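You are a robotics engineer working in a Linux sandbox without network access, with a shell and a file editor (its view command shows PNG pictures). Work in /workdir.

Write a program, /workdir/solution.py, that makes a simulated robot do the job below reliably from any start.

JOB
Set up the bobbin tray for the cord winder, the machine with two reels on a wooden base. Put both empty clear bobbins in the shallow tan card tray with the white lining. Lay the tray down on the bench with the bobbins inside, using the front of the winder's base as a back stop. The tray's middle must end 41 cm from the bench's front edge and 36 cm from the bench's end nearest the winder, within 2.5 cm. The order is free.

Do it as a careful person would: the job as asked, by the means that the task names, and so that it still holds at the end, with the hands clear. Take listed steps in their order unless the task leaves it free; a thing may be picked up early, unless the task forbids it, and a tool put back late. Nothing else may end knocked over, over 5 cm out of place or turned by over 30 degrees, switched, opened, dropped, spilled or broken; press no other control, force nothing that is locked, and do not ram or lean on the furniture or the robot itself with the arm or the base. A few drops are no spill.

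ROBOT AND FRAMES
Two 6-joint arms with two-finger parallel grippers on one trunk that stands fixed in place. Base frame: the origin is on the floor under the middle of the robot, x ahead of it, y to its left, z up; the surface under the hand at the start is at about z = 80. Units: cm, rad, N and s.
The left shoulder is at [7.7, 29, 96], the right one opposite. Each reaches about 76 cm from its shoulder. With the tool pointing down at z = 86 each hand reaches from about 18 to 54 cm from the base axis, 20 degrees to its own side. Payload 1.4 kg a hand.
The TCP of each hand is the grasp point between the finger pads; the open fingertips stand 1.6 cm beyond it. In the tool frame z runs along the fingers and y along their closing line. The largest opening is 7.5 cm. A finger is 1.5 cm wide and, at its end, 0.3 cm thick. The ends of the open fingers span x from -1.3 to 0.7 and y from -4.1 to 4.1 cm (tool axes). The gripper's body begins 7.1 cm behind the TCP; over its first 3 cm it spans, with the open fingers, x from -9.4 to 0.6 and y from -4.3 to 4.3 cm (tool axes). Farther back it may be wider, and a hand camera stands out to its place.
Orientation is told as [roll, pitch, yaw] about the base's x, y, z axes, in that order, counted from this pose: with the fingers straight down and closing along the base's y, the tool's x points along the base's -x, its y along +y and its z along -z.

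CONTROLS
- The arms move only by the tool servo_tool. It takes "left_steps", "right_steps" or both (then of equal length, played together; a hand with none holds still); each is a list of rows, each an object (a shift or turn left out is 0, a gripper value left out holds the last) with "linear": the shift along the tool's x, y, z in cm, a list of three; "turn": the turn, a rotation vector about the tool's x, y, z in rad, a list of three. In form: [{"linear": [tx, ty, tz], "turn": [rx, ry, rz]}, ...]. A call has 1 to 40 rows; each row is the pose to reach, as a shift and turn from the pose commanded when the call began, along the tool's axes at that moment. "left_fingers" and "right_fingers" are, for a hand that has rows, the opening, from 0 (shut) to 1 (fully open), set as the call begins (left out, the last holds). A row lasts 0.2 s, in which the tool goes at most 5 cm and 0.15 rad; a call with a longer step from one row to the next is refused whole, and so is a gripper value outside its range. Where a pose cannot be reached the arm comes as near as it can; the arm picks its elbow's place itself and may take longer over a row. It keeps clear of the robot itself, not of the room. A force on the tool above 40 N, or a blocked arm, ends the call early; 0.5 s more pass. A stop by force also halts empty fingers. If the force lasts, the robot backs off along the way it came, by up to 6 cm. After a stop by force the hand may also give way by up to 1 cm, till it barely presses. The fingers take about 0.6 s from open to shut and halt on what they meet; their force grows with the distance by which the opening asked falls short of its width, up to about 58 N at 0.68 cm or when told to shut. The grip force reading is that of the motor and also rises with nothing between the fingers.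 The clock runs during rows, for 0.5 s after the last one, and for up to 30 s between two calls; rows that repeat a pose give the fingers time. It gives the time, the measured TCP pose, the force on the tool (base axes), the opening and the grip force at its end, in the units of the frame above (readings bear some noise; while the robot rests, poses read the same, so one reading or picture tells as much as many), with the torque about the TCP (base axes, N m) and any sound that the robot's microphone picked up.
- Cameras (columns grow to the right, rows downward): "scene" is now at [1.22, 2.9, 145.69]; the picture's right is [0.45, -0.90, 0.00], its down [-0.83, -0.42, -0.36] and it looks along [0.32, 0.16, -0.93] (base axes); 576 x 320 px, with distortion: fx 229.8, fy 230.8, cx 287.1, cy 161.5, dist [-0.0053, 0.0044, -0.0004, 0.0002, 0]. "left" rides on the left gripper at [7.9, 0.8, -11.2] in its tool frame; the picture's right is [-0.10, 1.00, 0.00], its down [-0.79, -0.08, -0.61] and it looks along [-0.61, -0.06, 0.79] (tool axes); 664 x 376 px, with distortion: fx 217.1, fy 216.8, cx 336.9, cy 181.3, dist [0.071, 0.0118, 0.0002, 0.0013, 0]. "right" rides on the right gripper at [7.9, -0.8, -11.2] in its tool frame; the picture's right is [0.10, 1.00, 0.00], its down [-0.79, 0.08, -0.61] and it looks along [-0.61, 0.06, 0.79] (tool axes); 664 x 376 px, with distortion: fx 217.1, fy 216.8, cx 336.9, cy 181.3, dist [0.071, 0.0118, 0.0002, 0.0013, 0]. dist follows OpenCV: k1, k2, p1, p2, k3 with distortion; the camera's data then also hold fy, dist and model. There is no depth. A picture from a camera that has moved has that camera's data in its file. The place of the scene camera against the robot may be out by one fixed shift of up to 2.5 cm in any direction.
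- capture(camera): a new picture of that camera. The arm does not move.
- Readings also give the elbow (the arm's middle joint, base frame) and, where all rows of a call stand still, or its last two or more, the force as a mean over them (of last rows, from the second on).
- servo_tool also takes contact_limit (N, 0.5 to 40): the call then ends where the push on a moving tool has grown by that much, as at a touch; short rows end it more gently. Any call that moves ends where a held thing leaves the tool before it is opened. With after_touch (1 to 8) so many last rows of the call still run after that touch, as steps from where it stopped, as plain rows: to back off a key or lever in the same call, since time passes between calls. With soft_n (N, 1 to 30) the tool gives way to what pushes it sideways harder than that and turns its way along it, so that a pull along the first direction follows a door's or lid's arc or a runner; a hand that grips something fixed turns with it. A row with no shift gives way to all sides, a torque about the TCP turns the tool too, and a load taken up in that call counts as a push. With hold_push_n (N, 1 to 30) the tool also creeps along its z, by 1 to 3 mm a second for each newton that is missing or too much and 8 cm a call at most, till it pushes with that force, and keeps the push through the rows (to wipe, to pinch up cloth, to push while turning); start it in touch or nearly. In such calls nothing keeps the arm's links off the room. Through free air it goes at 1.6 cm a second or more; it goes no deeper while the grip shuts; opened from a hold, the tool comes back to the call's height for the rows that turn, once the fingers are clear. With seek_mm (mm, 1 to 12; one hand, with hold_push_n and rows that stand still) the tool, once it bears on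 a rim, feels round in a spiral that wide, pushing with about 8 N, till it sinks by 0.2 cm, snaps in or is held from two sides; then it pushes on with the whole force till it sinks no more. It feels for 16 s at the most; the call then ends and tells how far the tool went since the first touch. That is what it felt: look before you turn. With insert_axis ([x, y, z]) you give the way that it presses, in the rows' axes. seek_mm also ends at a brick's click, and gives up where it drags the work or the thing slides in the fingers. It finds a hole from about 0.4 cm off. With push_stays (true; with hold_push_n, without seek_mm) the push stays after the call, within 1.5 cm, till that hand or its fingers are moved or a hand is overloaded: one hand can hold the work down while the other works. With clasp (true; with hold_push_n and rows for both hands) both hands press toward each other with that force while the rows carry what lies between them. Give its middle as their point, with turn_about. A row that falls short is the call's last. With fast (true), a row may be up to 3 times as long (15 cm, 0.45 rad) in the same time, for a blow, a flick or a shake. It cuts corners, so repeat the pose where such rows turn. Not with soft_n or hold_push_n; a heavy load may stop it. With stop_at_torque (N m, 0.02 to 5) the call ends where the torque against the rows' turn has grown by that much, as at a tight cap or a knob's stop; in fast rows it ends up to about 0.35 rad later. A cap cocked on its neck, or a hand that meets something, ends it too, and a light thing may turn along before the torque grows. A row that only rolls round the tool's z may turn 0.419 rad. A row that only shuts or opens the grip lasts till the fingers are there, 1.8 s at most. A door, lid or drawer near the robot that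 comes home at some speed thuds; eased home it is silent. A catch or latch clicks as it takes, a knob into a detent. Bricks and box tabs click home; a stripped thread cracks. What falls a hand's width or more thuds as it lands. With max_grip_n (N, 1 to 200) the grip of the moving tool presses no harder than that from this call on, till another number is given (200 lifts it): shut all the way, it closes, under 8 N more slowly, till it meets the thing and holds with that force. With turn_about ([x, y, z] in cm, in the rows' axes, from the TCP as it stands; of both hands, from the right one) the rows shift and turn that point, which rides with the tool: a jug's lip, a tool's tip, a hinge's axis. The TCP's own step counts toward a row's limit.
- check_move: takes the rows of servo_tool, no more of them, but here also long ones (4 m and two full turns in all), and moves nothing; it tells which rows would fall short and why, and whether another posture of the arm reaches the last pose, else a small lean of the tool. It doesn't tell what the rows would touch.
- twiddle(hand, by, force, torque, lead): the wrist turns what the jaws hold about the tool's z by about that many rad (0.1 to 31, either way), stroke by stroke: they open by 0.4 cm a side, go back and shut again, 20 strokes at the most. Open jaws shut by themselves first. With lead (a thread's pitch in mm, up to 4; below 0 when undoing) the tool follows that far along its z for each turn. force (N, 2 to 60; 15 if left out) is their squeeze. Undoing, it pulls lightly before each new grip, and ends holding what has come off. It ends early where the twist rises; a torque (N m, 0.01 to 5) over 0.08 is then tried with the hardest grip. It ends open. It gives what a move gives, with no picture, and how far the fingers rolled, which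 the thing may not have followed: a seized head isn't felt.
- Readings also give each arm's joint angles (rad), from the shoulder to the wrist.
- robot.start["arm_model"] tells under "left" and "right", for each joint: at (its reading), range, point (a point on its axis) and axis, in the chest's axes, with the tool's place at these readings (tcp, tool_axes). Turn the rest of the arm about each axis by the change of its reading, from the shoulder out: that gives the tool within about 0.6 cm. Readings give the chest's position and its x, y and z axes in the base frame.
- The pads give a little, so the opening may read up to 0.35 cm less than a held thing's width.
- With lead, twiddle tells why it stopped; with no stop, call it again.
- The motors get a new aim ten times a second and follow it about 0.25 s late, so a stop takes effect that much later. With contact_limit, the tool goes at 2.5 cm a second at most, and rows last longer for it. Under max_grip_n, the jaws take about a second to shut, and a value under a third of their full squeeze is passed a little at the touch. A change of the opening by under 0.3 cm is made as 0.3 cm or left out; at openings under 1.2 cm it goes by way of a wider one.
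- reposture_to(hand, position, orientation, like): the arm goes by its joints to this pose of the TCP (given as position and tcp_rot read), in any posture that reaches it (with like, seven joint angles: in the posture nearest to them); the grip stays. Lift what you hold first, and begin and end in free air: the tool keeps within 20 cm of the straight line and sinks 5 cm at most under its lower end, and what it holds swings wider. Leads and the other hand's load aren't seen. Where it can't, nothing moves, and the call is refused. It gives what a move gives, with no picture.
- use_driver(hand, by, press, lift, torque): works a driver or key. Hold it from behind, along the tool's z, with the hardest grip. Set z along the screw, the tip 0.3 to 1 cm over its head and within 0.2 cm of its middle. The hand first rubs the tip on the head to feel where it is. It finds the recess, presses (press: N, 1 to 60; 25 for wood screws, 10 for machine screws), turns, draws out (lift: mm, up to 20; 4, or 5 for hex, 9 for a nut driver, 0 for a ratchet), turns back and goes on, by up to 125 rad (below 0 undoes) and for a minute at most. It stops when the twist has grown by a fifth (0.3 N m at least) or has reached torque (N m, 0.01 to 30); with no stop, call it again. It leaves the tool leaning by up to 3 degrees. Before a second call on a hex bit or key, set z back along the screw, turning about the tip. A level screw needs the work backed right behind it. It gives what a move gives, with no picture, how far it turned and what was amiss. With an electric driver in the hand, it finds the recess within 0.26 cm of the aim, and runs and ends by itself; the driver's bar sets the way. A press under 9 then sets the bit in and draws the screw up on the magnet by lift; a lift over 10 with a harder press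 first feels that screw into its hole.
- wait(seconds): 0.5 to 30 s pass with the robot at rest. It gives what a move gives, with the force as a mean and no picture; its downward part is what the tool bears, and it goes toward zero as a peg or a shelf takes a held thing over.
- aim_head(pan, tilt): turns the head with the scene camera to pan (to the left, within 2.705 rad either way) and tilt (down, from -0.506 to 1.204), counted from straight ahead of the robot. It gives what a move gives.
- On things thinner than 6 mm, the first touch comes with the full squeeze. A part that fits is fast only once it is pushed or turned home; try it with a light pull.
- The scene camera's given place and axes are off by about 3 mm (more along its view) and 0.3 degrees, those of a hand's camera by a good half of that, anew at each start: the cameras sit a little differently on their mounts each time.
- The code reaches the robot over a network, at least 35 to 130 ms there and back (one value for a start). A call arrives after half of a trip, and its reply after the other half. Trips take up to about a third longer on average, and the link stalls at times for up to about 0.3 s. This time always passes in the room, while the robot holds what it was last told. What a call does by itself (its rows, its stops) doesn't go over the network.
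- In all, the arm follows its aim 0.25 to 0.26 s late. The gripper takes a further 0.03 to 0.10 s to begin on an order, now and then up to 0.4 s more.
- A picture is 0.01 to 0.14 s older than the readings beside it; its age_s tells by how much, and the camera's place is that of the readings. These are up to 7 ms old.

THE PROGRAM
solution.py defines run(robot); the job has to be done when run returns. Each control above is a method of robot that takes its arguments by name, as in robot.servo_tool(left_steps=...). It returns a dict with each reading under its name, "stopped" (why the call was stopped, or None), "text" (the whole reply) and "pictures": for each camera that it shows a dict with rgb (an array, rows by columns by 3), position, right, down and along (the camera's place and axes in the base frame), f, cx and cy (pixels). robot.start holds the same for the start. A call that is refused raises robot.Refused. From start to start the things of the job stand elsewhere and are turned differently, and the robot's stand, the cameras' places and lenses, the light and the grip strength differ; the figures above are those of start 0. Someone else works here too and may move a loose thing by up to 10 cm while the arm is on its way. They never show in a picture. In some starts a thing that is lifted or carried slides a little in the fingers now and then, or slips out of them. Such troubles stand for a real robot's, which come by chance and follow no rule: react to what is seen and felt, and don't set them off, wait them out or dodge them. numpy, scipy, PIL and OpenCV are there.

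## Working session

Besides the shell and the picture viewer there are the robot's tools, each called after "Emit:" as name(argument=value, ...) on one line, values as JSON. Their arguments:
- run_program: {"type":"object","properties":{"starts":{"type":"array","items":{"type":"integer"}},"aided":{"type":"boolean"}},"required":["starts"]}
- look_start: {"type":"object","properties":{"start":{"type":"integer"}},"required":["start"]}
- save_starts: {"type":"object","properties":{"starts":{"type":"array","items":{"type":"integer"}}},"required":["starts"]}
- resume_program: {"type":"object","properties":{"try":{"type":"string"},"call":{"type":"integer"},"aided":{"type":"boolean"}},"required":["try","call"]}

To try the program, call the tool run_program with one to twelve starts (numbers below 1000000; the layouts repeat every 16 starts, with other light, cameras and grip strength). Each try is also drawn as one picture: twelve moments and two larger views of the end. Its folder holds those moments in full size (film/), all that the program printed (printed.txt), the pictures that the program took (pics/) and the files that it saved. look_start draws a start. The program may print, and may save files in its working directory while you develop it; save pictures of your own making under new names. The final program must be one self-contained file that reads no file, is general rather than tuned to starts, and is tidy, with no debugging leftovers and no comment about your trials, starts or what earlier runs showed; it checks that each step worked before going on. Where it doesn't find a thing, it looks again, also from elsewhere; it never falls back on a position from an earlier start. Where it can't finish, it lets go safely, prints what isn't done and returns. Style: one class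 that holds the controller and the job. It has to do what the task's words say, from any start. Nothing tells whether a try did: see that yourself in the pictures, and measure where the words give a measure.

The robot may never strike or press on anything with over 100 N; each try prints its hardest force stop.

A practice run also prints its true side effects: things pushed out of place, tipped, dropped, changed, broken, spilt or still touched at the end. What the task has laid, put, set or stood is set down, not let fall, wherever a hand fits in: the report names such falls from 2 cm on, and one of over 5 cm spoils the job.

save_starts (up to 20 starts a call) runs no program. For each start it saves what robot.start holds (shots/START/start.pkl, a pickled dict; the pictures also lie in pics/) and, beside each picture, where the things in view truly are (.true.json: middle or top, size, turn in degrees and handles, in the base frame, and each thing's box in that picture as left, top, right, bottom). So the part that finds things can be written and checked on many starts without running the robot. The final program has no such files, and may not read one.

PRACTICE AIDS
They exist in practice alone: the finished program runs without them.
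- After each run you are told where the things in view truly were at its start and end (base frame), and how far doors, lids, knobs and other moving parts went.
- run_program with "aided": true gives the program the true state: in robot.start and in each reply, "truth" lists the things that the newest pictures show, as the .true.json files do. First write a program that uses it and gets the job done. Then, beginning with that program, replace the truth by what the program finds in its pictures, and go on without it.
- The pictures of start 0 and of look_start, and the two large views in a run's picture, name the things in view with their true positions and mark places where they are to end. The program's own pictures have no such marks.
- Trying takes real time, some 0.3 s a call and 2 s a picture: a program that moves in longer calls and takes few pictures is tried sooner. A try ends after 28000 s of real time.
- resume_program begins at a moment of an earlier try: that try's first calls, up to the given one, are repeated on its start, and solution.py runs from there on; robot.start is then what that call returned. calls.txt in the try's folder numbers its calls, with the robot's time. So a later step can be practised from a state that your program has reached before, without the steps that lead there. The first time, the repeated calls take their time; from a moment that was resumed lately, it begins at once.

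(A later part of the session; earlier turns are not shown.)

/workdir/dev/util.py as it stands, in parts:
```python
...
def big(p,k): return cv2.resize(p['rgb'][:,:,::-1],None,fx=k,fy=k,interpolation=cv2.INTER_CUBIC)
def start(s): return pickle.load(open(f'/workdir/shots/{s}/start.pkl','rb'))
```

```bash
cd /workdir; cat > dev/base.py <<'EOF'
import numpy as np, pickle, time
from scipy.spatial.transform import Rotation as Rot
np.set_printoptions(precision=2,suppress=True,linewidth=160)
DOWN=np.diag([-1.,1,-1])
def rot(r=0,p=0,y=0): return Rot.from_euler('xyz',[r,p,y],degrees=True).as_matrix()@DOWN
class Base:
    def __init__(s,robot):
        s.r=robot; s.last=robot.start; s.log=[]
        s.cmd={h:s.pose(h) for h in('left','right')}
        s.log.append(('start',robot.start))
    def pose(s,h): return Rot.from_euler('xyz',s.last[h+'_tcp_rot']).as_matrix()@DOWN, np.array(s.last[h+'_position'])
    def move(s,goals,speed=3.,hold=0,**kw):
        n=1
        for h,(R,t) in goals.items():
            R0,t0=s.cmd[h]
            n=max(n,np.linalg.norm(t-t0)/speed,Rot.from_matrix(R0.T@R).magnitude()/0.09)
        n=int(np.ceil(n))+1
        u=np.r_[np.arange(1,n+1)/n,np.ones(hold)]; u=u*u*(3-2*u)
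        for h,(R,t) in goals.items():
            R0,t0=s.cmd[h]; d=R0.T@(t-t0); w=Rot.from_matrix(R0.T@R).as_rotvec()
            kw[h+'_steps']=[{'linear':(d*a).tolist(),'turn':(w*a).tolist()} for a in u]
        s.last=s.r.servo_tool(**kw)
        for h,(R,t) in goals.items():
            s.cmd[h]=(R,np.array(t,float)); Rm,tm=s.pose(h)
            print(f"t={s.last['time_s']:.1f}",h,np.array(t),'err',tm-t,np.degrees(Rot.from_matrix(Rm@R.T).as_rotvec()),'F',s.last[h+'_contact_force'],'gap',s.last[h+'_finger_gap'],s.last[h+'_finger_force'],s.last['stopped'],list(s.last.get('pictures',{})))
        return s.last
    def go(s,h,t,R=None,**kw): return s.move({h:(s.cmd[h][0] if R is None else R,np.array(t,float))},**kw)
    def snap(s,c,tag=''):
        r=s.r.capture(camera=c); s.log.append((c+tag,{**s.last,**r})); return r
    def save(s): pickle.dump(s.log,open('log.pkl','wb'))
EOF
cat dev/base.py > solution.py; cat >> solution.py <<'EOF'
def run(robot):
    b=Base(robot)
    b.move({'left':(rot(),np.array([22,42,104.])),'right':(rot(),np.array([22,-42,104.]))})
    print(b.last['text'])
    r=robot.aim_head(pan=0,tilt=0.95); print(r['text'], r.keys()); b.last=r
    r=b.snap('scene'); print(r['text'], r.keys())
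    T=r['truth']; print(T)
    T=T['things'] if isinstance(T,dict) else T
    tray=[t for t in T if 'tray' in t['name'] and 'centre' in t][0]['centre']
    for h,sg in(('left',1),('right',-1)):
        c=np.array(tray)
        for d,R in [((-6,0,18),rot()),((0,0,10),rot()),((0,sg*8.6,8),rot(0,-20)),((-3,sg*8.6,8),rot(0,-40)),((10,sg*8.6,12),rot(0,-40)),((16,sg*8.6,10),rot(0,-40)),((0,sg*10,12),rot(0,-20,-sg*25))]:
            b.go(h,c+d,R); b.snap(h)
            if d[0]==16: b.snap('scene')
        b.go(h,[22,sg*42,104],rot())
    b.save()
EOF
```

```text
(no output)
```

Emit:
run_program(starts=[0], aided=true)

```text
start 0: the program ran to its end; ended at 37 s after 35 calls; force stops 0; side effects: none; picture: runs/002_start0/film.png
truly, at the start (base frame, cm): empty bobbin middle [47.9, -19.7, 82.2], turned -68.0 degrees; kraft sample tray top [40.7, -2.9, 80.2], turned -90.0 degrees; empty bobbin middle [50.8, 13.1, 82.2], turned 38.0 degrees; kraft sample tray middle [40.7, -2.9, 81.9], turned -90.0 degrees; packing bench middle [68.8, -70.0, 40.0], turned -90.0 degrees; calculator middle [33.0, 20.0, 81.0], turned -96.0 degrees; rubber stamp middle [45.0, 23.0, 83.9], turned -82.0 degrees; order card middle [35.0, -60.0, 80.0], turned -90.0 degrees; bead jar lid middle [59.0, 23.0, 88.9], turned -80.0 degrees; wrapped lilac spool middle [52.7, -50.9, 81.4], turned 174.0 degrees; bead jar middle [59.0, 23.0, 84.6], turned -80.0 degrees; wrapped coral spool middle [53.8, -46.4, 81.4], turned 72.0 degrees; wrapped ivory spool middle [55.4, -35.7, 81.4], turned 46.0 degrees; blossom twin pack middle [58.5, -41.1, 81.4], turned -52.0 degrees; wrapped dusky rose spool middle [54.9, -64.2, 81.5], turned -17.0 degrees; clear pack of orange cord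 middle [58.7, -53.6, 81.5], turned -90.0 degrees
truly, at the end (base frame, cm): empty bobbin middle [47.9, -19.7, 82.2], turned -68.0 degrees; kraft sample tray top [40.7, -2.9, 80.2], turned -90.0 degrees; empty bobbin middle [58.2, 6.4, 82.2], turned 37.0 degrees; kraft sample tray middle [40.7, -2.9, 81.9], turned -90.0 degrees; packing bench middle [68.8, -70.0, 40.0], turned -90.0 degrees; order card middle [35.0, -60.0, 80.0], turned -90.0 degrees; calculator middle [33.0, 20.0, 81.0], turned -96.0 degrees; wrapped lilac spool middle [52.7, -50.9, 81.4], turned 174.0 degrees; wrapped coral spool middle [53.8, -46.4, 81.4], turned 72.0 degrees; rubber stamp middle [45.0, 23.0, 83.9], turned -82.0 degrees; wrapped ivory spool middle [55.4, -35.7, 81.4], turned 46.0 degrees; blossom twin pack middle [58.5, -41.1, 81.4], turned -52.0 degrees; clear pack of orange cord middle [58.7, -53.6, 81.5], turned -90.0 degrees; blue cord cone middle [60.5, -30.0, 86.2], turned -90.0 degrees; wrapped dusky rose spool middle [54.9, -64.2, 81.5], turned -17.0 degrees
truly, parts that move: supply reel crank turns from 0 (shut) to 360 (open) degrees: 0 at the start, 0 to 0 on the way, 0 at the end; winder crank turns from 0 (shut) to 360 (open) degrees: 0 at the start, 0 to 0 on the way, 0 at the end
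 jar lid', 'centre': [59.0, 23.0, 88.9], 'size': [5.1, 5.1, 1.5], 'yaw': -80.0, 'tilt': 0, 'foot_top_z': [88.1, 89.6]}, {'name': 'blossom twin pack', 'centre': [58.5, -41.1, 81.4], 'size': [2.9, 2.9, 8.9], 'yaw': -52.0, 'tilt': 90, 'foot_top_z': [80.0, 82.9]}, {'name': 'bead jar', 'centre': [59.0, 23.0, 84.6], 'size': [6.0, 6.0, 9.3], 'yaw': -80.0, 'tilt': 0, 'foot_top_z': [80.0, 89.3]}, {'name': 'blue cord cone', 'centre': [60.5, -30.0, 86.2], 'size': [5.2, 5.2, 12.5], 'yaw': -90.0, 'tilt': 0, 'foot_top_z': [80.0, 92.5]}, {'name': 'clear pack of orange cord', 'centre': [58.7, -53.6, 81.5], 'size': [13.9, 9.2, 3.1], 'yaw': -90.0, 'tilt': 0, 'foot_top_z': [80.0, 83.1]}]
t=6.9 left [34.7 -2.9 99.9] err [-2.23  7.87  0.45] [-0.57 -0.51 -0.29] F [-3.9, 4.1, -3.5] gap 7.5 0.1 None []
t=8.5 left [40.7 -2.9 91.9] err [-2.52  7.81  0.51] [-0.29 -0.23 -0.  ] F [-9.0, 6.1, -2.2] gap 7.5 0.0 None []
t=10.1 left [40.7  5.7 89.9] err [-2.25  7.71 -0.01] [-0.16  0.4  -0.  ] F [3.4, -3.9, 1.0] gap 7.5 0.2 None []
t=11.7 left [37.7  5.7 89.9] err [-2.09  8.01  0.11] [ 0.31  0.18 -0.14] F [5.9, -2.2, 0.9] gap 7.5 0.0 None []
t=13.5 left [50.7  5.7 93.9] err [-2.24  7.82  0.52] [-0.08 -1.02  0.21] F [-5.1, 1.4, -1.1] gap 7.5 0.0 None []
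t=14.8 left [56.7  5.7 91.9] err [-2.2   7.76  0.72] [-0.17 -1.08  0.14] F [-6.5, 2.0, -0.7] gap 7.5 0.1 None []
t=17.1 left [40.7  7.1 93.9] err [-1.9   7.97 -0.03] [ 0.03 -0.45  0.38] F [5.9, -2.3, 2.4] gap 7.5 0.1 None []
t=20.5 left [ 22.  42. 104.] err [-1.56  6.86 -0.45] [-0.13 -1.49 -0.92] F [-1.9, -2.8, -3.8] gap 7.5 0.0 None []
t=23.8 right [34.7 -2.9 99.9] err [-0.16 -2.06 -0.52] [ 0.69 -0.4  -0.11] F [-6.3, -6.0, -2.7] gap 7.5 0.0 None []
t=25.4 right [40.7 -2.9 91.9] err [-0.42 -1.9  -0.36] [ 0.4  -0.23 -0.17] F [-6.1, -3.3, -1.5] gap 7.5 0.1 None []
t=27.0 right [ 40.7 -11.5  89.9] err [-0.13 -1.74 -1.17] [0.27 0.52 0.1 ] F [5.1, 2.8, 0.7] gap 7.5 0.1 None []
t=28.6 right [ 37.7 -11.5  89.9] err [-0.01 -1.99 -1.08] [-0.13  0.12  0.23] F [3.8, 1.8, -0.6] gap 7.5 0.1 None []
t=30.4 right [ 50.7 -11.5  93.9] err [-0.19 -1.94 -0.44] [ 0.   -1.08  0.  ] F [-6.8, -2.2, -1.3] gap 7.5 0.0 None []
t=31.8 right [ 56.7 -11.5  91.9] err [-0.16 -1.9  -0.28] [ 0.13 -1.2  -0.17] F [-4.7, -0.7, 1.0] gap 7.5 0.0 None []
t=34.0 right [ 40.7 -12.9  93.9] err [ 0.3  -2.05 -1.01] [-0.25 -0.74 -0.73] F [4.4, 1.1, 0.2] gap 7.5 0.0 None []
t=37.4 right [ 22. -42. 104.] err [-0.19 -1.76 -1.02] [ 0.29 -0.8   0.29] F [-1.7, 3.3, -2.1] gap 7.5 0.0 None []
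```

```bash
cd /workdir; ls -R runs/002_start0 | head -80; cut -c1-400 runs/002_start0/printed.txt | head -70; head -12 runs/002_start0/calls.txt | cut -c1-250
```

```text
runs/002_start0:
calls.txt
film
film.png
log.pkl
pics
printed.txt
solution.py

runs/002_start0/film:
00_0s.png
01_4s.png
02_4s.png
03_10s.png
04_15s.png
05_20s.png
06_20s.png
07_27s.png
08_32s.png
09_37s.png
10_37s.png
11_37s.png

runs/002_start0/pics:
000_left.json
000_left.png
000_right.json
000_right.png
000_scene.json
000_scene.png
003_scene.json
003_scene.png
005_left.json
005_left.png
007_left.json
007_left.png
010_left.json
010_left.png
012_left.json
012_left.png
014_left.json
014_left.png
016_left.json
016_left.png
017_scene.json
017_scene.png
019_left.json
019_left.png
023_right.json
023_right.png
025_right.json
025_right.png
028_right.json
028_right.png
030_right.json
030_right.png
032_right.json
032_right.png
034_right.json
034_right.png
035_scene.json
035_scene.png
037_right.json
037_right.png
t=2.5 left [ 22.  42. 104.] err [ 1.59 -4.38 -0.91] [ 0.29 -0.29  0.  ] F [2.0, 0.6, 0.2] gap 7.5 0.1 None []
t=2.5 right [ 22. -42. 104.] err [ 0.59 -0.92 -0.62] [-0.29 -0.29 -0.  ] F [1.4, -2.4, 1.5] gap 7.5 0.0 None []
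time_s: 2.5
left_position: [23.59, 37.62, 103.09]
left_tcp_rot: [0.005, -0.005, 0.0]
left_contact_force: [2.0, 0.6, 0.2]
left_moment: [0.05, -0.03, 0.02]
left_finger_gap: 7.5
left_finger_force: 0.1
left_joint angles: [-0.332, -0.136, 0.0, 1.749, 1.524, 1.573, -0.332]
left_elbow: [4.51, 29.49, 122.2]
left hand out of reach, approached as far as the arm can: row 10 (row 10: joint 4 at its end (1 is at the shoulder); short by 2.5 cm and 0.0 rad)
right_position: [22.59, -42.92, 103.38]
right_tcp_rot: [-0.005, -0.005, 0.0]
right_contact_force: [1.4, -2.4, 1.5]
right_moment: [-0.06, -0.04, 0.04]
right_finger_gap: 7.5
right_finger_force: 0.0
right_joint angles: [-0.55, -0.084, 0.0, 1.691, 1.529, 1.573, -0.55]
right_elbow: [5.81, -29.91, 122.3]
right hand out of reach, approached as far as the arm can: row 10 (row 10: joint 4 at its end (1 is at the shoulder); short by 0.4 cm and 0.0 rad)
left joints allow a turn about the tool's z of: [0.524, -1.222]
right joints allow a turn about the tool's z of: [1.745, -0.524]
chest position: [0.0, -0.01, 96.01]
chest axes: [[1.0, 0.0, 0.0], [0.0, 1.0, 0.0], [0.0, 0.0, 1.0]]
head pan, tilt: [0.463, 1.201]
time_s: 3.9
left_position: [23.58, 37.61, 103.09]
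left_tcp_rot: [0.003, -0.005, -0.002]
left_contact_force: [1.9, 1.3, 1.0]
left_moment: [0.03, 0.0, 0.01]
left_finger_gap: 7.5
left_finger_force: 0.0
left_joint angles: [-0.332, -0.136, 0.0, 1.749, 1.524, 1.573, -0.332]
left_elbow: [4.51, 29.49, 122.2]
right_position: [22.48, -42.82, 103.31]
right_tcp_rot: [-0.005, -0.002, 0.0]
right_contact_force: [2.3, -2.3, 2.1]
right_moment: [-0.02, -0.01, 0.03]
right_finger_gap: 7.5
right_finger_force: 0.0
right_joint angles: [-0.548, -0.087, 0.0, 1.698, 1.527, 1.574, -0.548]
right_elbow: [5.69, -29.8, 122.3]
chest position: [0.0, -0.01, 96.01]
chest axes: [[1.0, 0.0, 0.0], [0.0, 1.0, 0.0], [0.0, 0.0, 1.0]]
head pan, tilt: [0.002, 0.949] dict_keys(['stopped', 'text', 'time_s', 'left_position', 'left_tcp_rot', 'left_contact_force', 'left_moment', 'left_finger_gap', 'left_finger_force', 'left_joint angles', 'left_elbow', 'right_position', 'right_tcp_rot', 'right_contact_force', 'right_moment', 'right_finger_gap', 'right_finger_force', 'right_joint angles', 'right_elbow', 'chest position', 'chest axes',
taken dict_keys(['stopped', 'text', 'taken', 'truth', 'pictures'])
[{'name': 'empty bobbin', 'centre': [47.9, -19.7, 82.2], 'size': [2.9, 2.9, 4.4], 'yaw': -68.0, 'tilt': 0, 'foot_top_z': [80.0, 84.4]}, {'name': 'kraft sample tray', 'top': [40.7, -2.9, 80.2], 'size': [16.7, 10.0], 'yaw': -90.0}, {'name': 'empty bobbin', 'centre': [50.8, 13.1, 82.2], 'size': [2.9, 2.9, 4.4], 'yaw': 38.0, 'tilt': 0, 'foot_top_z': [80.0, 84.4]}, {'name': 'kraft sample tray', 'centre
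t=6.9 left [34.7 -2.9 99.9] err [-2.23  7.87  0.45] [-0.57 -0.51 -0.29] F [-3.9, 4.1, -3.5] gap 7.5 0.1 None []
t=8.5 left [40.7 -2.9 91.9] err [-2.52  7.81  0.51] [-0.29 -0.23 -0.  ] F [-9.0, 6.1, -2.2] gap 7.5 0.0 None []
t=10.1 left [40.7  5.7 89.9] err [-2.25  7.71 -0.01] [-0.16  0.4  -0.  ] F [3.4, -3.9, 1.0] gap 7.5 0.2 None []
t=11.7 left [37.7  5.7 89.9] err [-2.09  8.01  0.11] [ 0.31  0.18 -0.14] F [5.9, -2.2, 0.9] gap 7.5 0.0 None []
t=13.5 left [50.7  5.7 93.9] err [-2.24  7.82  0.52] [-0.08 -1.02  0.21] F [-5.1, 1.4, -1.1] gap 7.5 0.0 None []
t=14.8 left [56.7  5.7 91.9] err [-2.2   7.76  0.72] [-0.17 -1.08  0.14] F [-6.5, 2.0, -0.7] gap 7.5 0.1 None []
t=17.1 left [40.7  7.1 93.9] err [-1.9   7.97 -0.03] [ 0.03 -0.45  0.38] F [5.9, -2.3, 2.4] gap 7.5 0.1 None []
t=20.5 left [ 22.  42. 104.] err [-1.56  6.86 -0.45] [-0.13 -1.49 -0.92] F [-1.9, -2.8, -3.8] gap 7.5 0.0 None []
t=23.8 right [34.7 -2.9 99.9] err [-0.16 -2.06 -0.52] [ 0.69 -0.4  -0.11] F [-6.3, -6.0, -2.7] gap 7.5 0.0 None []
t=25.4 right [40.7 -2.9 91.9] err [-0.42 -1.9  -0.36] [ 0.4  -0.23 -0.17] F [-6.1, -3.3, -1.5] gap 7.5 0.1 None []
t=27.0 right [ 40.7 -11.5  89.9] err [-0.13 -1.74 -1.17] [0.27 0.52 0.1 ] F [5.1, 2.8, 0.7] gap 7.5 0.1 None []
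t=28.6 right [ 37.7 -11.5  89.9] err [-0.01 -1.99 -1.08] [-0.13  0.12  0.23] F [3.8, 1.8, -0.6] gap 7.5 0.1 None []
t=30.4 right [ 50.7 -11.5  93.9] err [-0.19 -1.94 -0.44] [ 0.   -1.08  0.  ] F [-6.8, -2.2, -1.3] gap 7.5 0.0 None []
t=31.8 right [ 56.7 -11.5  91.9] err [-0.16 -1.9  -0.28] [ 0.13 -1.2  -0.17] F [-4.7, -0.7, 1.0] gap 7.5 0.0 None []
t=34.0 right [ 40.7 -12.9  93.9] err [ 0.3  -2.05 -1.01] [-0.25 -0.74 -0.73] F [4.4, 1.1, 0.2] gap 7.5 0.0 None []
t=37.4 right [ 22. -42. 104.] err [-0.19 -1.76 -1.02] [ 0.29 -0.8   0.29] F [-1.7, 3.3, -2.1] gap 7.5 0.0 None []
1 2.5 s servo_tool
2 3.9 s aim_head
3 3.9 s capture
4 6.9 s servo_tool
5 6.9 s capture
6 8.5 s servo_tool
7 8.5 s capture
8 10.1 s servo_tool
9 10.1 s capture
10 11.7 s servo_tool
11 11.7 s capture
12 13.5 s servo_tool
```

```bash
cd /workdir/dev; python3 -c "
from util import *
L=pickle.load(open('../runs/002_start0/log.pkl','rb'))
sc=[r['pictures']['scene'] for n,r in L if n=='scene']
cv2.imwrite('../v/a.png',big(sc[0],4)[100:1100,500:1900])
ims=[big(r['pictures'][n],1) for n,r in L if n=='left']+[cv2.resize(big(sc[1],1),(664,376))]
cv2.imwrite('../v/b.png',np.vstack([np.hstack(ims[2*i:2*i+2]) for i in range(4)]))
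"
```

```text
(no output)
```

View /workdir/v/a.png

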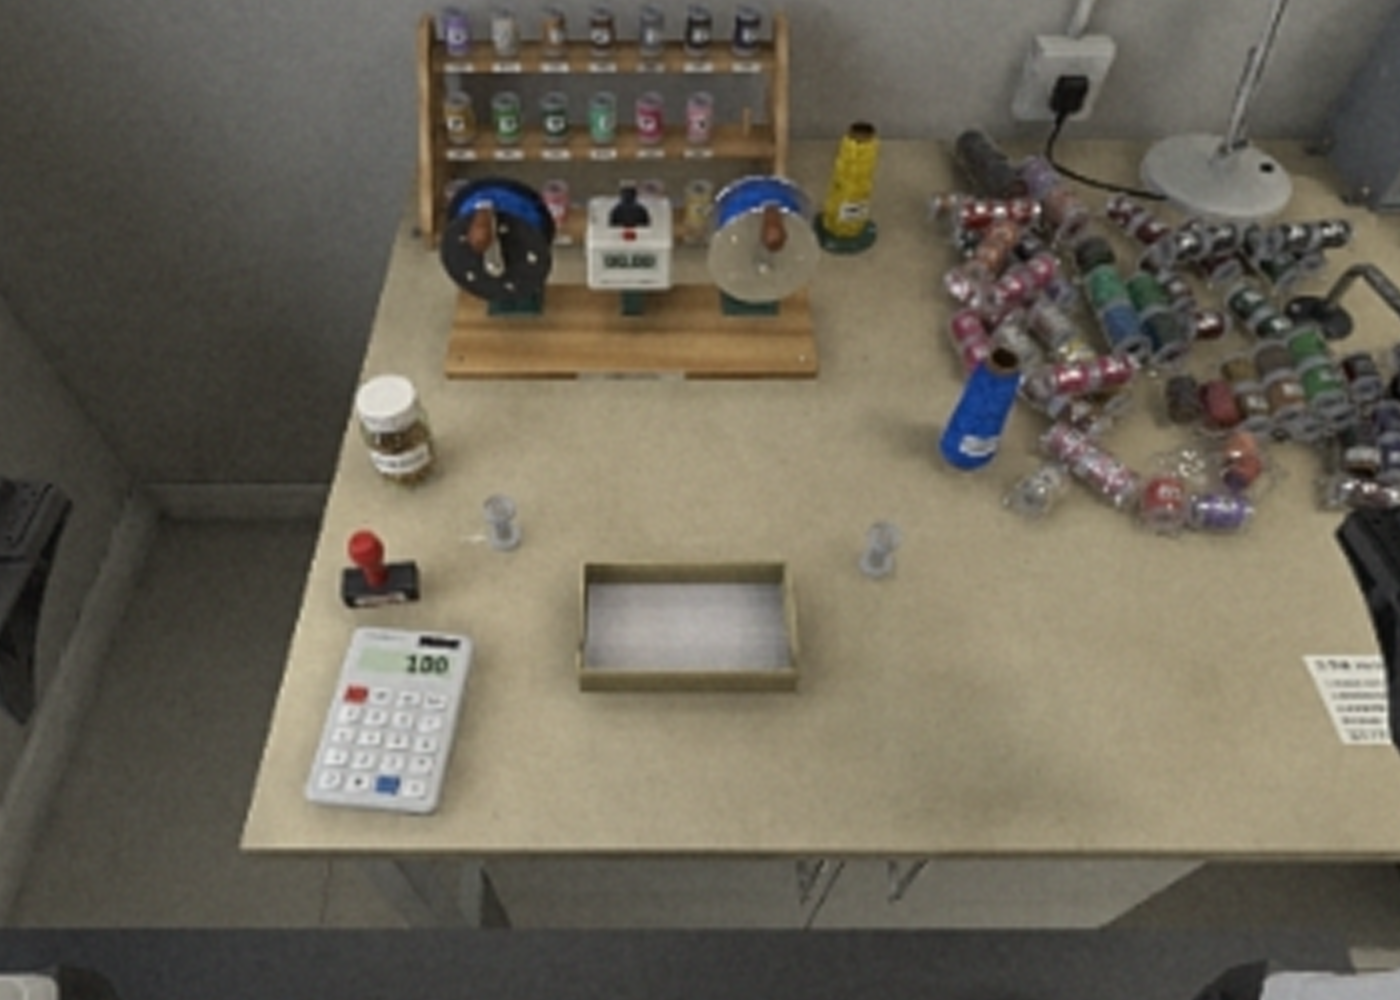

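View /workdir/v/b.png

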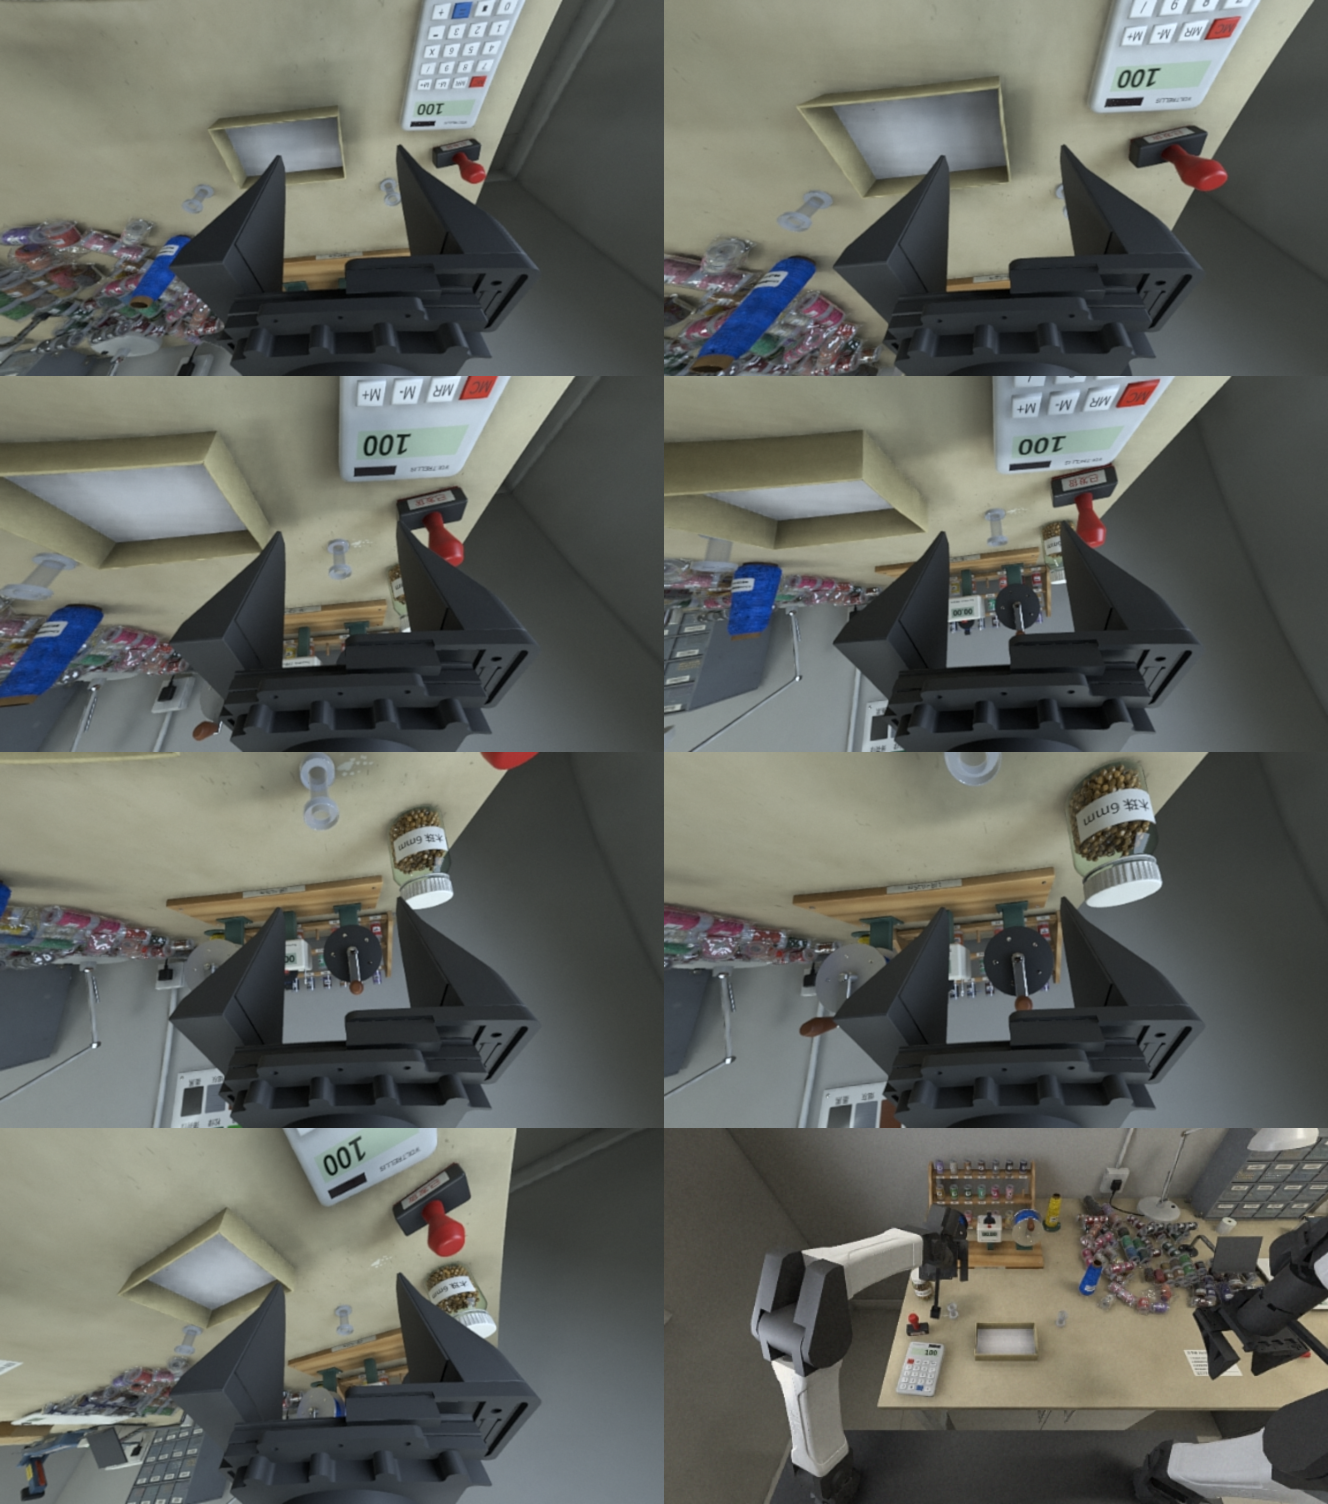

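```bash
cd /workdir/dev; python3 -c "
from util import *
L=pickle.load(open('../runs/002_start0/log.pkl','rb'))
P=[r['pictures'][n] for n,r in L if n=='left']
Q=[r['pictures'][n] for n,r in L if n=='right']
def crop(p,x0,y0,w,h,k): return cv2.resize(p['rgb'][y0:y0+h,x0:x0+w,::-1],None,fx=k,fy=k,interpolation=cv2.INTER_CUBIC)
a=crop(P[1],110,60,260,180,3); b=crop(P[2],30,40,260,180,3)
c=np.hstack([crop(P[4],285,0,65,90,6),crop(P[2],310,140,65,90,6),crop(P[2],10,160,65,90,6),crop(P[5],275,0,65,90,6)])
cv2.imwrite('../v/a.png',np.vstack([np.hstack([a,b]),c]))
"
```

```text
(no output)
```

View /workdir/v/a.png

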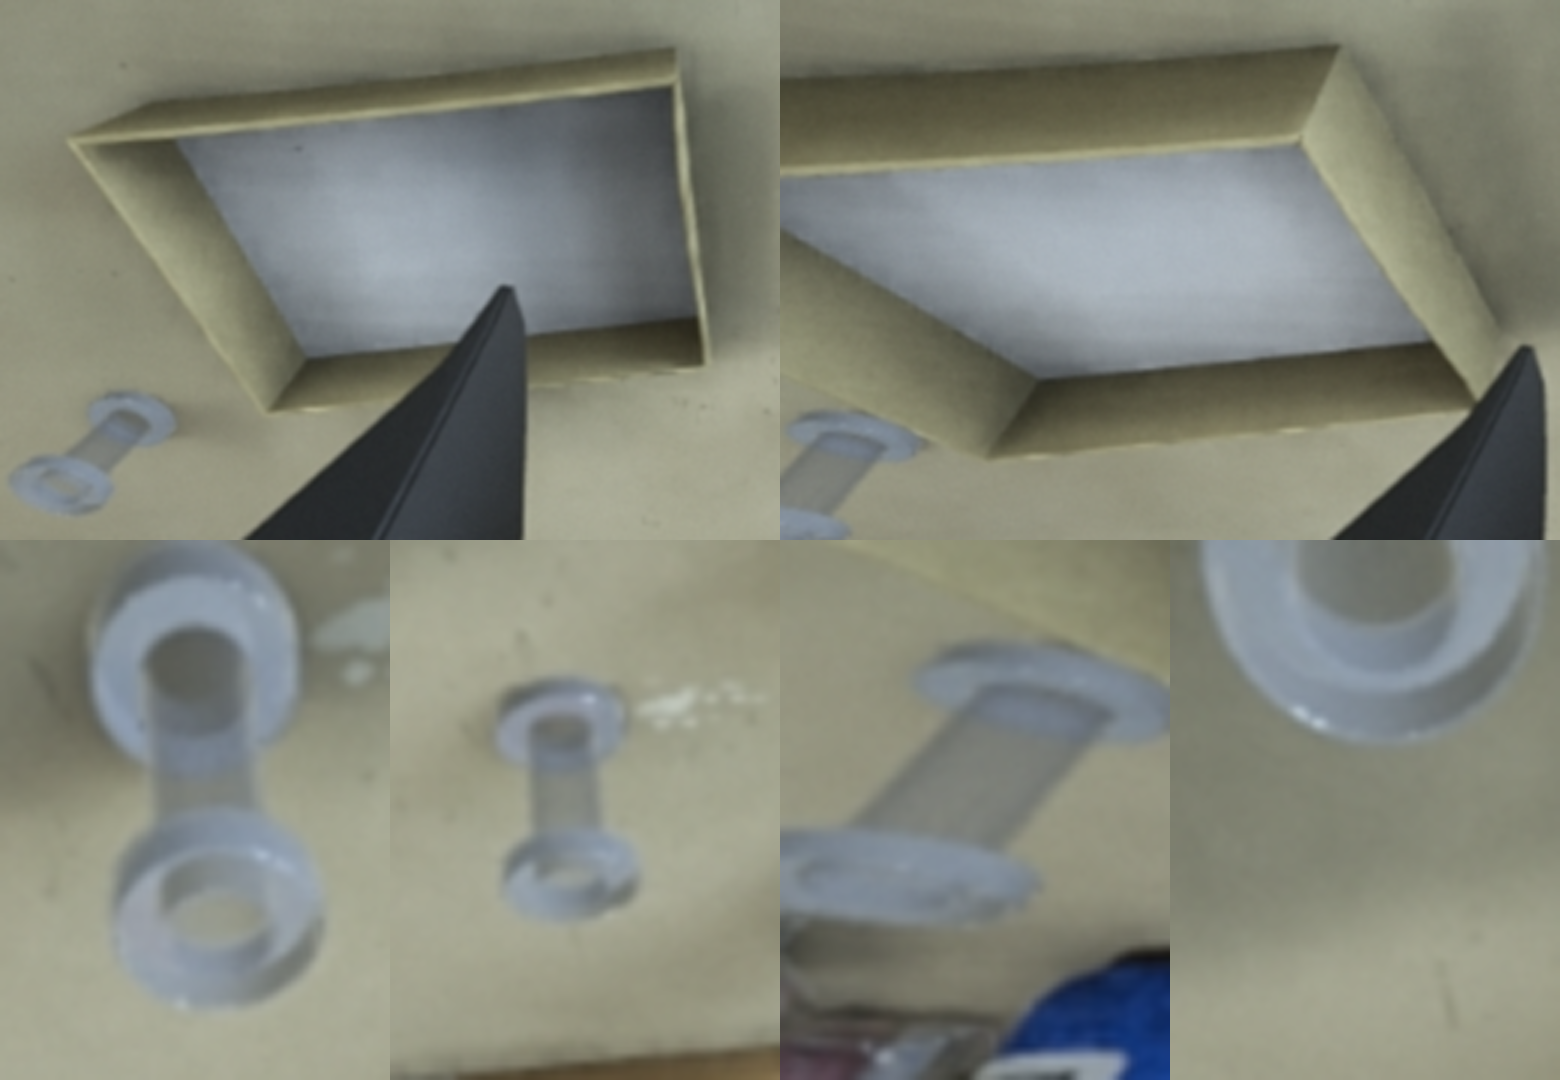

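```bash
cd /workdir; cat > dev/base.py <<'EOF'
import numpy as np, pickle, time
from scipy.spatial.transform import Rotation as Rot
from scipy.optimize import least_squares
np.set_printoptions(precision=2,suppress=True,linewidth=160)
DOWN=np.diag([-1.,1,-1])
def rot(p=0,y=0,r=0): return Rot.from_euler('xyz',[r,-p,y],degrees=True).as_matrix()@DOWN
def fk(m,q):
    R=np.eye(3); t=np.zeros(3)
    for a,p,ax,qq in zip(m['at'],m['point'],m['axis'],q):
        ax=np.array(ax); p=np.array(p)
        if np.linalg.norm(ax)<0.5: continue
        Ri=Rot.from_rotvec(ax/np.linalg.norm(ax)*(qq-a)).as_matrix()
        t=R@(p-Ri@p)+t; R=R@Ri
    return R@np.array(m['tool_axes']).T, R@np.array(m['tcp'])+t+[0,0,96]
def ik(m,R,t,q0=None):
    idx=[0,1,3,4,5,6]; rg=np.array(m['range'])[idx]
    def full(x):
        q=np.zeros(7); q[idx]=x; return q
    def f(x):
        Rr,tt=fk(m,full(x)); return np.r_[tt-t,20*Rot.from_matrix(Rr@R.T).as_rotvec()]
    x0=np.clip(np.array(m['at'] if q0 is None else q0)[idx],rg[:,0]+1e-3,rg[:,1]-1e-3)
    r=least_squares(f,x0,bounds=(rg[:,0],rg[:,1]))
    return full(r.x),np.linalg.norm(r.fun)
class Base:
    def __init__(s,robot):
        s.r=robot; s.last=robot.start; s.log=[]; s.M=robot.start['arm_model']; s.moves=[]
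        s.cmd={h:s.pose(h) for h in('left','right')}
        s.log.append(('start',robot.start))
    def pose(s,h): return Rot.from_euler('xyz',s.last[h+'_tcp_rot']).as_matrix()@DOWN, np.array(s.last[h+'_position'])
    def move(s,goals,speed=3.,hold=0,**kw):
        n=1
        for h,(R,t) in goals.items():
            R0,t0=s.cmd[h]
            n=max(n,np.linalg.norm(t-t0)/speed,Rot.from_matrix(R0.T@R).magnitude()/0.09)
        n=int(np.ceil(n))+1
        u=np.r_[np.arange(1,n+1)/n,np.ones(hold)]; u=u*u*(3-2*u)
        for h,(R,t) in goals.items():
            R0,t0=s.cmd[h]; d=R0.T@(t-t0); w=Rot.from_matrix(R0.T@R).as_rotvec()
            kw[h+'_steps']=[{'linear':(d*a).tolist(),'turn':(w*a).tolist()} for a in u]
        s.last=s.r.servo_tool(**kw)
        extra=[l for l in s.last['text'].split('\n') if not l.startswith(('time','left_','right_','chest','head')) and 'joints allow' not in l]
        for h,(R,t) in goals.items():
            s.cmd[h]=(R,np.array(t,float)); Rm,tm=s.pose(h)
            s.moves.append((h,R,t,{k:v for k,v in s.last.items() if k not in('pictures','truth')}))
            print(f"t={s.last['time_s']:.1f}",h,tm,'lag',tm-t,np.degrees(Rot.from_matrix(Rm@R.T).as_rotvec()).round(1),'F',s.last[h+'_contact_force'],'gap',s.last[h+'_finger_gap'],s.last[h+'_finger_force'],s.last['stopped'] or '',extra or '')
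            if s.last['stopped'] or 'out of reach' in s.last['text']: s.cmd[h]=(Rm,tm)
        return s.last
    def go(s,h,t,R=None,fine=0,**kw):
        t=np.array(t,float); R=s.cmd[h][0] if R is None else R
        s.move({h:(R,t)},**kw)
        for i in range(fine):
            Rm,tm=s.pose(h)
            if np.abs(t-tm).max()<0.15: break
            s.move({h:(R,s.cmd[h][1]+t-tm)})
    def by(s,h,d,**kw): s.move({h:(s.cmd[h][0],s.cmd[h][1]+d)},**kw)
    def grip(s,h,g,**kw): s.move({h:s.cmd[h]},hold=3,**{h+'_fingers':g/7.5},**kw)
    def snap(s,c,tag=''):
        r=s.r.capture(camera=c); s.log.append((c+':'+tag,{**s.last,**r})); s.T=r.get('truth',[]); return r
    def find(s,w): return [t for t in s.T if w in t['name'] and 'centre' in t]
    def save(s): pickle.dump(s.log,open('log.pkl','wb')); pickle.dump((s.M,s.moves),open('moves.pkl','wb'))
    def reach(s,h,t):
        sg=1 if h=='left' else -1
        yaw=np.degrees(np.arctan2(t[1]-30*sg,t[0]-6))
        for p in range(15,51,5):
            q,e=ik(s.M[h],rot(p,yaw),np.array(t)+[0,0,6])
            if e<0.05 and q[3]>0.8: break
        return p,yaw
EOF
cat dev/base.py > solution.py; cat >> solution.py <<'EOF'
def run(robot):
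    b=Base(robot)
    try: job(b,robot)
    finally: b.save()
def job(b,robot):
    park={'left':(rot(20,15),np.array([27,38,102.])),'right':(rot(20,-15),np.array([27,-38,102.]))}
    b.move(park)
    b.last=robot.aim_head(pan=0,tilt=1.0)
    b.snap('scene','first')
    tray=np.array(b.find('tray')[0]['centre']); bench=b.find('bench')[0]['centre']
    goal=np.array([bench[0]-45.8+41,bench[1]+100-36,80])
    for t in sorted(b.find('bobbin'),key=lambda t:-t['centre'][1]):
        c=np.array(t['centre']); h='left' if c[1]>tray[1] else 'right'; sg=1 if h=='left' else -1
        for k in range(3):
            p,yaw=b.reach(h,c); R=rot(p,yaw); print('bobbin',h,c,p,yaw)
            b.go(h,c+[0,0,16]-R[:,2]*[4,4,0],R); b.snap(h,'high')
            b.go(h,c+[0,0,7],R,fine=2); b.snap(h,'hover')
            c2=min((np.array(t['centre']) for t in b.find('bobbin')),key=lambda x:np.linalg.norm(x-c))
            if np.linalg.norm(c2-c)<0.5: break
            c=c2
        b.go(h,c+[0,0,1.6],R,fine=3,speed=1.5); b.snap(h,'at')
        b.grip(h,0,max_grip_n=15); b.snap(h,'held'); print([ (t['centre'],t['tilt']) for t in b.find('bobbin')])
        zg=b.pose(h)[1][2]
        b.by(h,[0,0,6],speed=1.5); b.snap(h,'lifted'); print([ (t['centre'],t['tilt']) for t in b.find('bobbin')])
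        tray=np.array(b.find('tray')[0]['centre'])
        spot=tray+[0,sg*3,0]; R=rot(p,yaw*0.5)
        b.go(h,[spot[0],spot[1],zg+6],R,fine=2); b.snap(h,'over'); b.snap('scene','over');print([ (t['centre'],t['tilt']) for t in b.find('bobbin')])
        b.go(h,[spot[0],spot[1],zg+0.2],R,fine=2,speed=1); b.snap(h,'down'); print([ (t['centre'],t['tilt']) for t in b.find('bobbin')])
        b.grip(h,4.5); b.by(h,[0,0,9],speed=1.5); b.snap(h,'left'); print([ (t['centre'],t['tilt']) for t in b.find('bobbin')])
        b.move({h:park[h]},**{h+'_fingers':1})
    b.snap('scene','filled')
    tray=np.array(b.find('tray')[0]['centre']); h='left'; R=rot(40); off=np.array([-2,8.5,0.9])
    b.go(h,tray+off+[0,0,14],R); b.snap(h,'trayhigh')
    b.go(h,tray+off+[0,0,5],R,fine=2,left_fingers=0.5); b.snap(h,'trayhover')
    tray=np.array(b.find('tray')[0]['centre'])
    b.go(h,tray+off,R,fine=3,speed=1); b.snap(h,'trayat')
    b.grip(h,0,max_grip_n=30); b.snap(h,'trayheld'); print(b.find('tray'),[ (t['centre'],t['tilt']) for t in b.find('bobbin')])
    b.by(h,[0,0,2.5],speed=1); b.snap(h,'traylifted'); print(b.find('tray'))
    g=goal+off+[0,0,1.9]
    b.go(h,g+[-2,0,2.5],R,fine=1,speed=1.5); b.snap(h,'trayover'); b.snap('scene','trayover'); print(b.find('tray'),[ (t['centre'],t['tilt']) for t in b.find('bobbin')])
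    b.go(h,g+[-2,0,0],R,fine=2,speed=1); b.snap(h,'traydown'); print(b.find('tray'))
    for i in range(8):
        b.by(h,[0.5,0,0]); b.snap(h,'push'); print([(t['centre'],t['yaw'],t['tilt']) for t in b.find('tray')])
    b.by(h,[-0.8,0,0])
    b.grip(h,3); b.by(h,[-2,0,8],speed=1.5); b.snap(h,'after')
    b.move({h:park[h]}); b.snap('scene','end')
EOF
```

```text
(no output)
```

Emit:
run_program(starts=[0], aided=true)

```text
start 0: the program ran to its end; ended at 98 s after 93 calls; force stops 0; side effects: none; picture: runs/003_start0/film.png
truly, at the start (base frame, cm): empty bobbin middle [47.9, -19.7, 82.2], turned -68.0 degrees; kraft sample tray top [40.7, -2.9, 80.2], turned -90.0 degrees; empty bobbin middle [50.8, 13.1, 82.2], turned 38.0 degrees; kraft sample tray middle [40.7, -2.9, 81.9], turned -90.0 degrees; packing bench middle [68.8, -70.0, 40.0], turned -90.0 degrees; calculator middle [33.0, 20.0, 81.0], turned -96.0 degrees; rubber stamp middle [45.0, 23.0, 83.9], turned -82.0 degrees; order card middle [35.0, -60.0, 80.0], turned -90.0 degrees; bead jar lid middle [59.0, 23.0, 88.9], turned -80.0 degrees; wrapped lilac spool middle [52.7, -50.9, 81.4], turned 174.0 degrees; bead jar middle [59.0, 23.0, 84.6], turned -80.0 degrees; wrapped coral spool middle [53.8, -46.4, 81.4], turned 72.0 degrees; wrapped ivory spool middle [55.4, -35.7, 81.4], turned 46.0 degrees; blossom twin pack middle [58.5, -41.1, 81.4], turned -52.0 degrees; wrapped dusky rose spool middle [54.9, -64.2, 81.5], turned -17.0 degrees; clear pack of orange cord middle [58.7, -53.6, 81.5], turned -90.0 degrees
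truly, at the end (base frame, cm): empty bobbin middle [65.0, -9.6, 82.5], turned -74.0 degrees; kraft sample tray top [64.7, -5.9, 80.2], turned -90.0 degrees; empty bobbin middle [65.3, -2.7, 82.5], turned 49.0 degrees; kraft sample tray middle [64.7, -5.9, 81.9], turned -90.0 degrees; packing bench middle [68.8, -70.0, 40.0], turned -90.0 degrees; calculator middle [33.0, 20.0, 81.0], turned -96.0 degrees; rubber stamp middle [45.0, 23.0, 83.9], turned -82.0 degrees; order card middle [35.0, -60.0, 80.0], turned -90.0 degrees; wrapped coral spool middle [53.8, -46.4, 81.4], turned 72.0 degrees; wrapped ivory spool middle [55.4, -35.7, 81.4], turned 46.0 degrees; wrapped lilac spool middle [52.7, -50.9, 81.4], turned 174.0 degrees; bead jar lid middle [59.0, 23.0, 88.9], turned -80.0 degrees; blossom twin pack middle [58.5, -41.1, 81.4], turned -52.0 degrees; blue cord cone middle [60.5, -30.0, 86.2], turned -90.0 degrees; bead jar middle [59.0, 23.0, 84.6], turned -80.0 degrees; clear pack of orange cord middle [58.7, -53.6, 81.5], turned -90.0 degrees
truly, parts that move: supply reel crank turns from 0 (shut) to 360 (open) degrees: 0 at the start, 0 to 0 on the way, 0 at the end; winder crank turns from 0 (shut) to 360 (open) degrees: 0 at the start, 0 to 0 on the way, 0 at the end; counter reset button slides from 0 (shut) to 2 (open) mm: -0 at the start, -0 to -0 on the way, -0 at the end
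4 -0.1  0.1] F [-9.2, 4.8, -1.2] gap 0.25 29.6  
t=77.5 left [59.97  2.49 85.29] lag [-0.27  0.05  0.15] [0.5 0.  0. ] F [-7.7, 5.2, -0.7] gap 0.25 29.2  
[{'name': 'kraft sample tray', 'centre': [61.6, -5.7, 83.6], 'size': [17.3, 10.5, 3.8], 'yaw': -90.0, 'tilt': 5, 'foot_top_z': [80.9, 86.2]}] [([61.9, -9.4, 83.9], 5), ([62.2, -2.5, 84.3], 5)]
t=78.9 left [60.18  2.34 83.81] lag [ 0.18 -0.16  1.01] [-0.1 -0.7  0. ] F [2.0, -1.8, 2.4] gap 0.23 29.6  
t=79.8 left [60.38  2.11 83.35] lag [ 0.56 -0.55  1.56] [-1.1 -1.6 -0.2] F [9.4, -5.9, 5.0] gap 0.25 30.3  
t=80.8 left [60.33  2.14 83.4 ] lag [ 0.89 -0.91  2.16] [-1.8 -2.7 -0.2] F [4.7, -3.6, 3.8] gap 0.23 29.9  
[{'name': 'kraft sample tray', 'centre': [61.9, -6.1, 82.1], 'size': [17.3, 10.5, 3.8], 'yaw': -91.0, 'tilt': 2, 'foot_top_z': [80.0, 84.2]}]
t=81.8 left [60.35  2.17 83.32] lag [ 0.41 -0.88  2.08] [-1.7 -2.3 -0.3] F [-8.3, 4.1, 4.1] gap 0.23 30.0  
[([61.9, -6.1, 82.0], -91.0, 2)]
t=82.8 left [60.7   2.17 83.3 ] lag [ 0.26 -0.88  2.06] [-1.6 -1.9 -0.4] F [-6.4, 2.0, 3.7] gap 0.23 29.4  
[([62.2, -6.2, 82.0], -91.0, 1)]
t=83.8 left [61.26  2.15 83.31] lag [ 0.32 -0.9   2.07] [-1.7 -2.  -0.4] F [-9.6, 4.4, 2.9] gap 0.23 29.3  
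[([62.8, -6.2, 82.0], -91.0, 1)]
t=84.7 left [61.73  2.11 83.29] lag [ 0.29 -0.94  2.05] [-1.6 -1.8 -0.5] F [-12.8, 6.4, 2.5] gap 0.23 29.9  
[([63.2, -6.2, 82.0], -91.0, 1)]
t=85.7 left [62.24  2.11 83.33] lag [ 0.3  -0.94  2.09] [-1.7 -1.9 -0.5] F [-9.3, 3.6, 3.1] gap 0.23 29.0  
[([63.7, -6.2, 82.0], -91.0, 1)]
t=86.7 left [62.72  2.1  83.3 ] lag [ 0.28 -0.95  2.06] [-1.7 -1.9 -0.5] F [-9.5, 5.3, 3.4] gap 0.23 29.7  
[([64.2, -6.2, 82.0], -91.0, 1)]
t=87.7 left [63.14  2.08 83.33] lag [ 0.2  -0.97  2.09] [-1.6 -1.9 -0.5] F [-9.8, 4.2, 2.1] gap 0.23 29.6  
[([64.6, -6.2, 82.0], -91.0, 1)]
t=88.7 left [63.62  2.05 83.33] lag [ 0.18 -1.    2.09] [-1.6 -1.9 -0.5] F [-9.5, 5.1, 2.6] gap 0.23 29.7  
[([65.0, -6.2, 82.0], -91.0, 1)]
t=89.7 left [63.53  2.07 83.43] lag [ 0.89 -0.98  2.19] [-2.2 -2.9 -0.5] F [7.4, -5.4, 4.8] gap 0.23 29.7  
t=91.5 left [63.45  1.95 83.7 ] lag [ 0.81 -1.1   2.46] [-2.2 -2.8 -0.5] F [-6.8, 4.0, 0.0] gap 3.02 0.0  ['left hand out of reach, approached as far as the arm can: row 1 (row 1: the arm is stretched; short by 0.0 cm and 0.07 rad)']
t=93.5 left [60.49  3.36 87.8 ] lag [-0.96  1.41 -3.9 ] [ 0.6  1.  -0.1] F [3.3, -0.5, -2.5] gap 3.02 0.1  
t=97.7 left [26.09 39.17 99.02] lag [-0.91  1.17 -2.98] [-0.2  0.3  0.1] F [4.4, -1.0, 0.4] gap 3.02 0.1
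```

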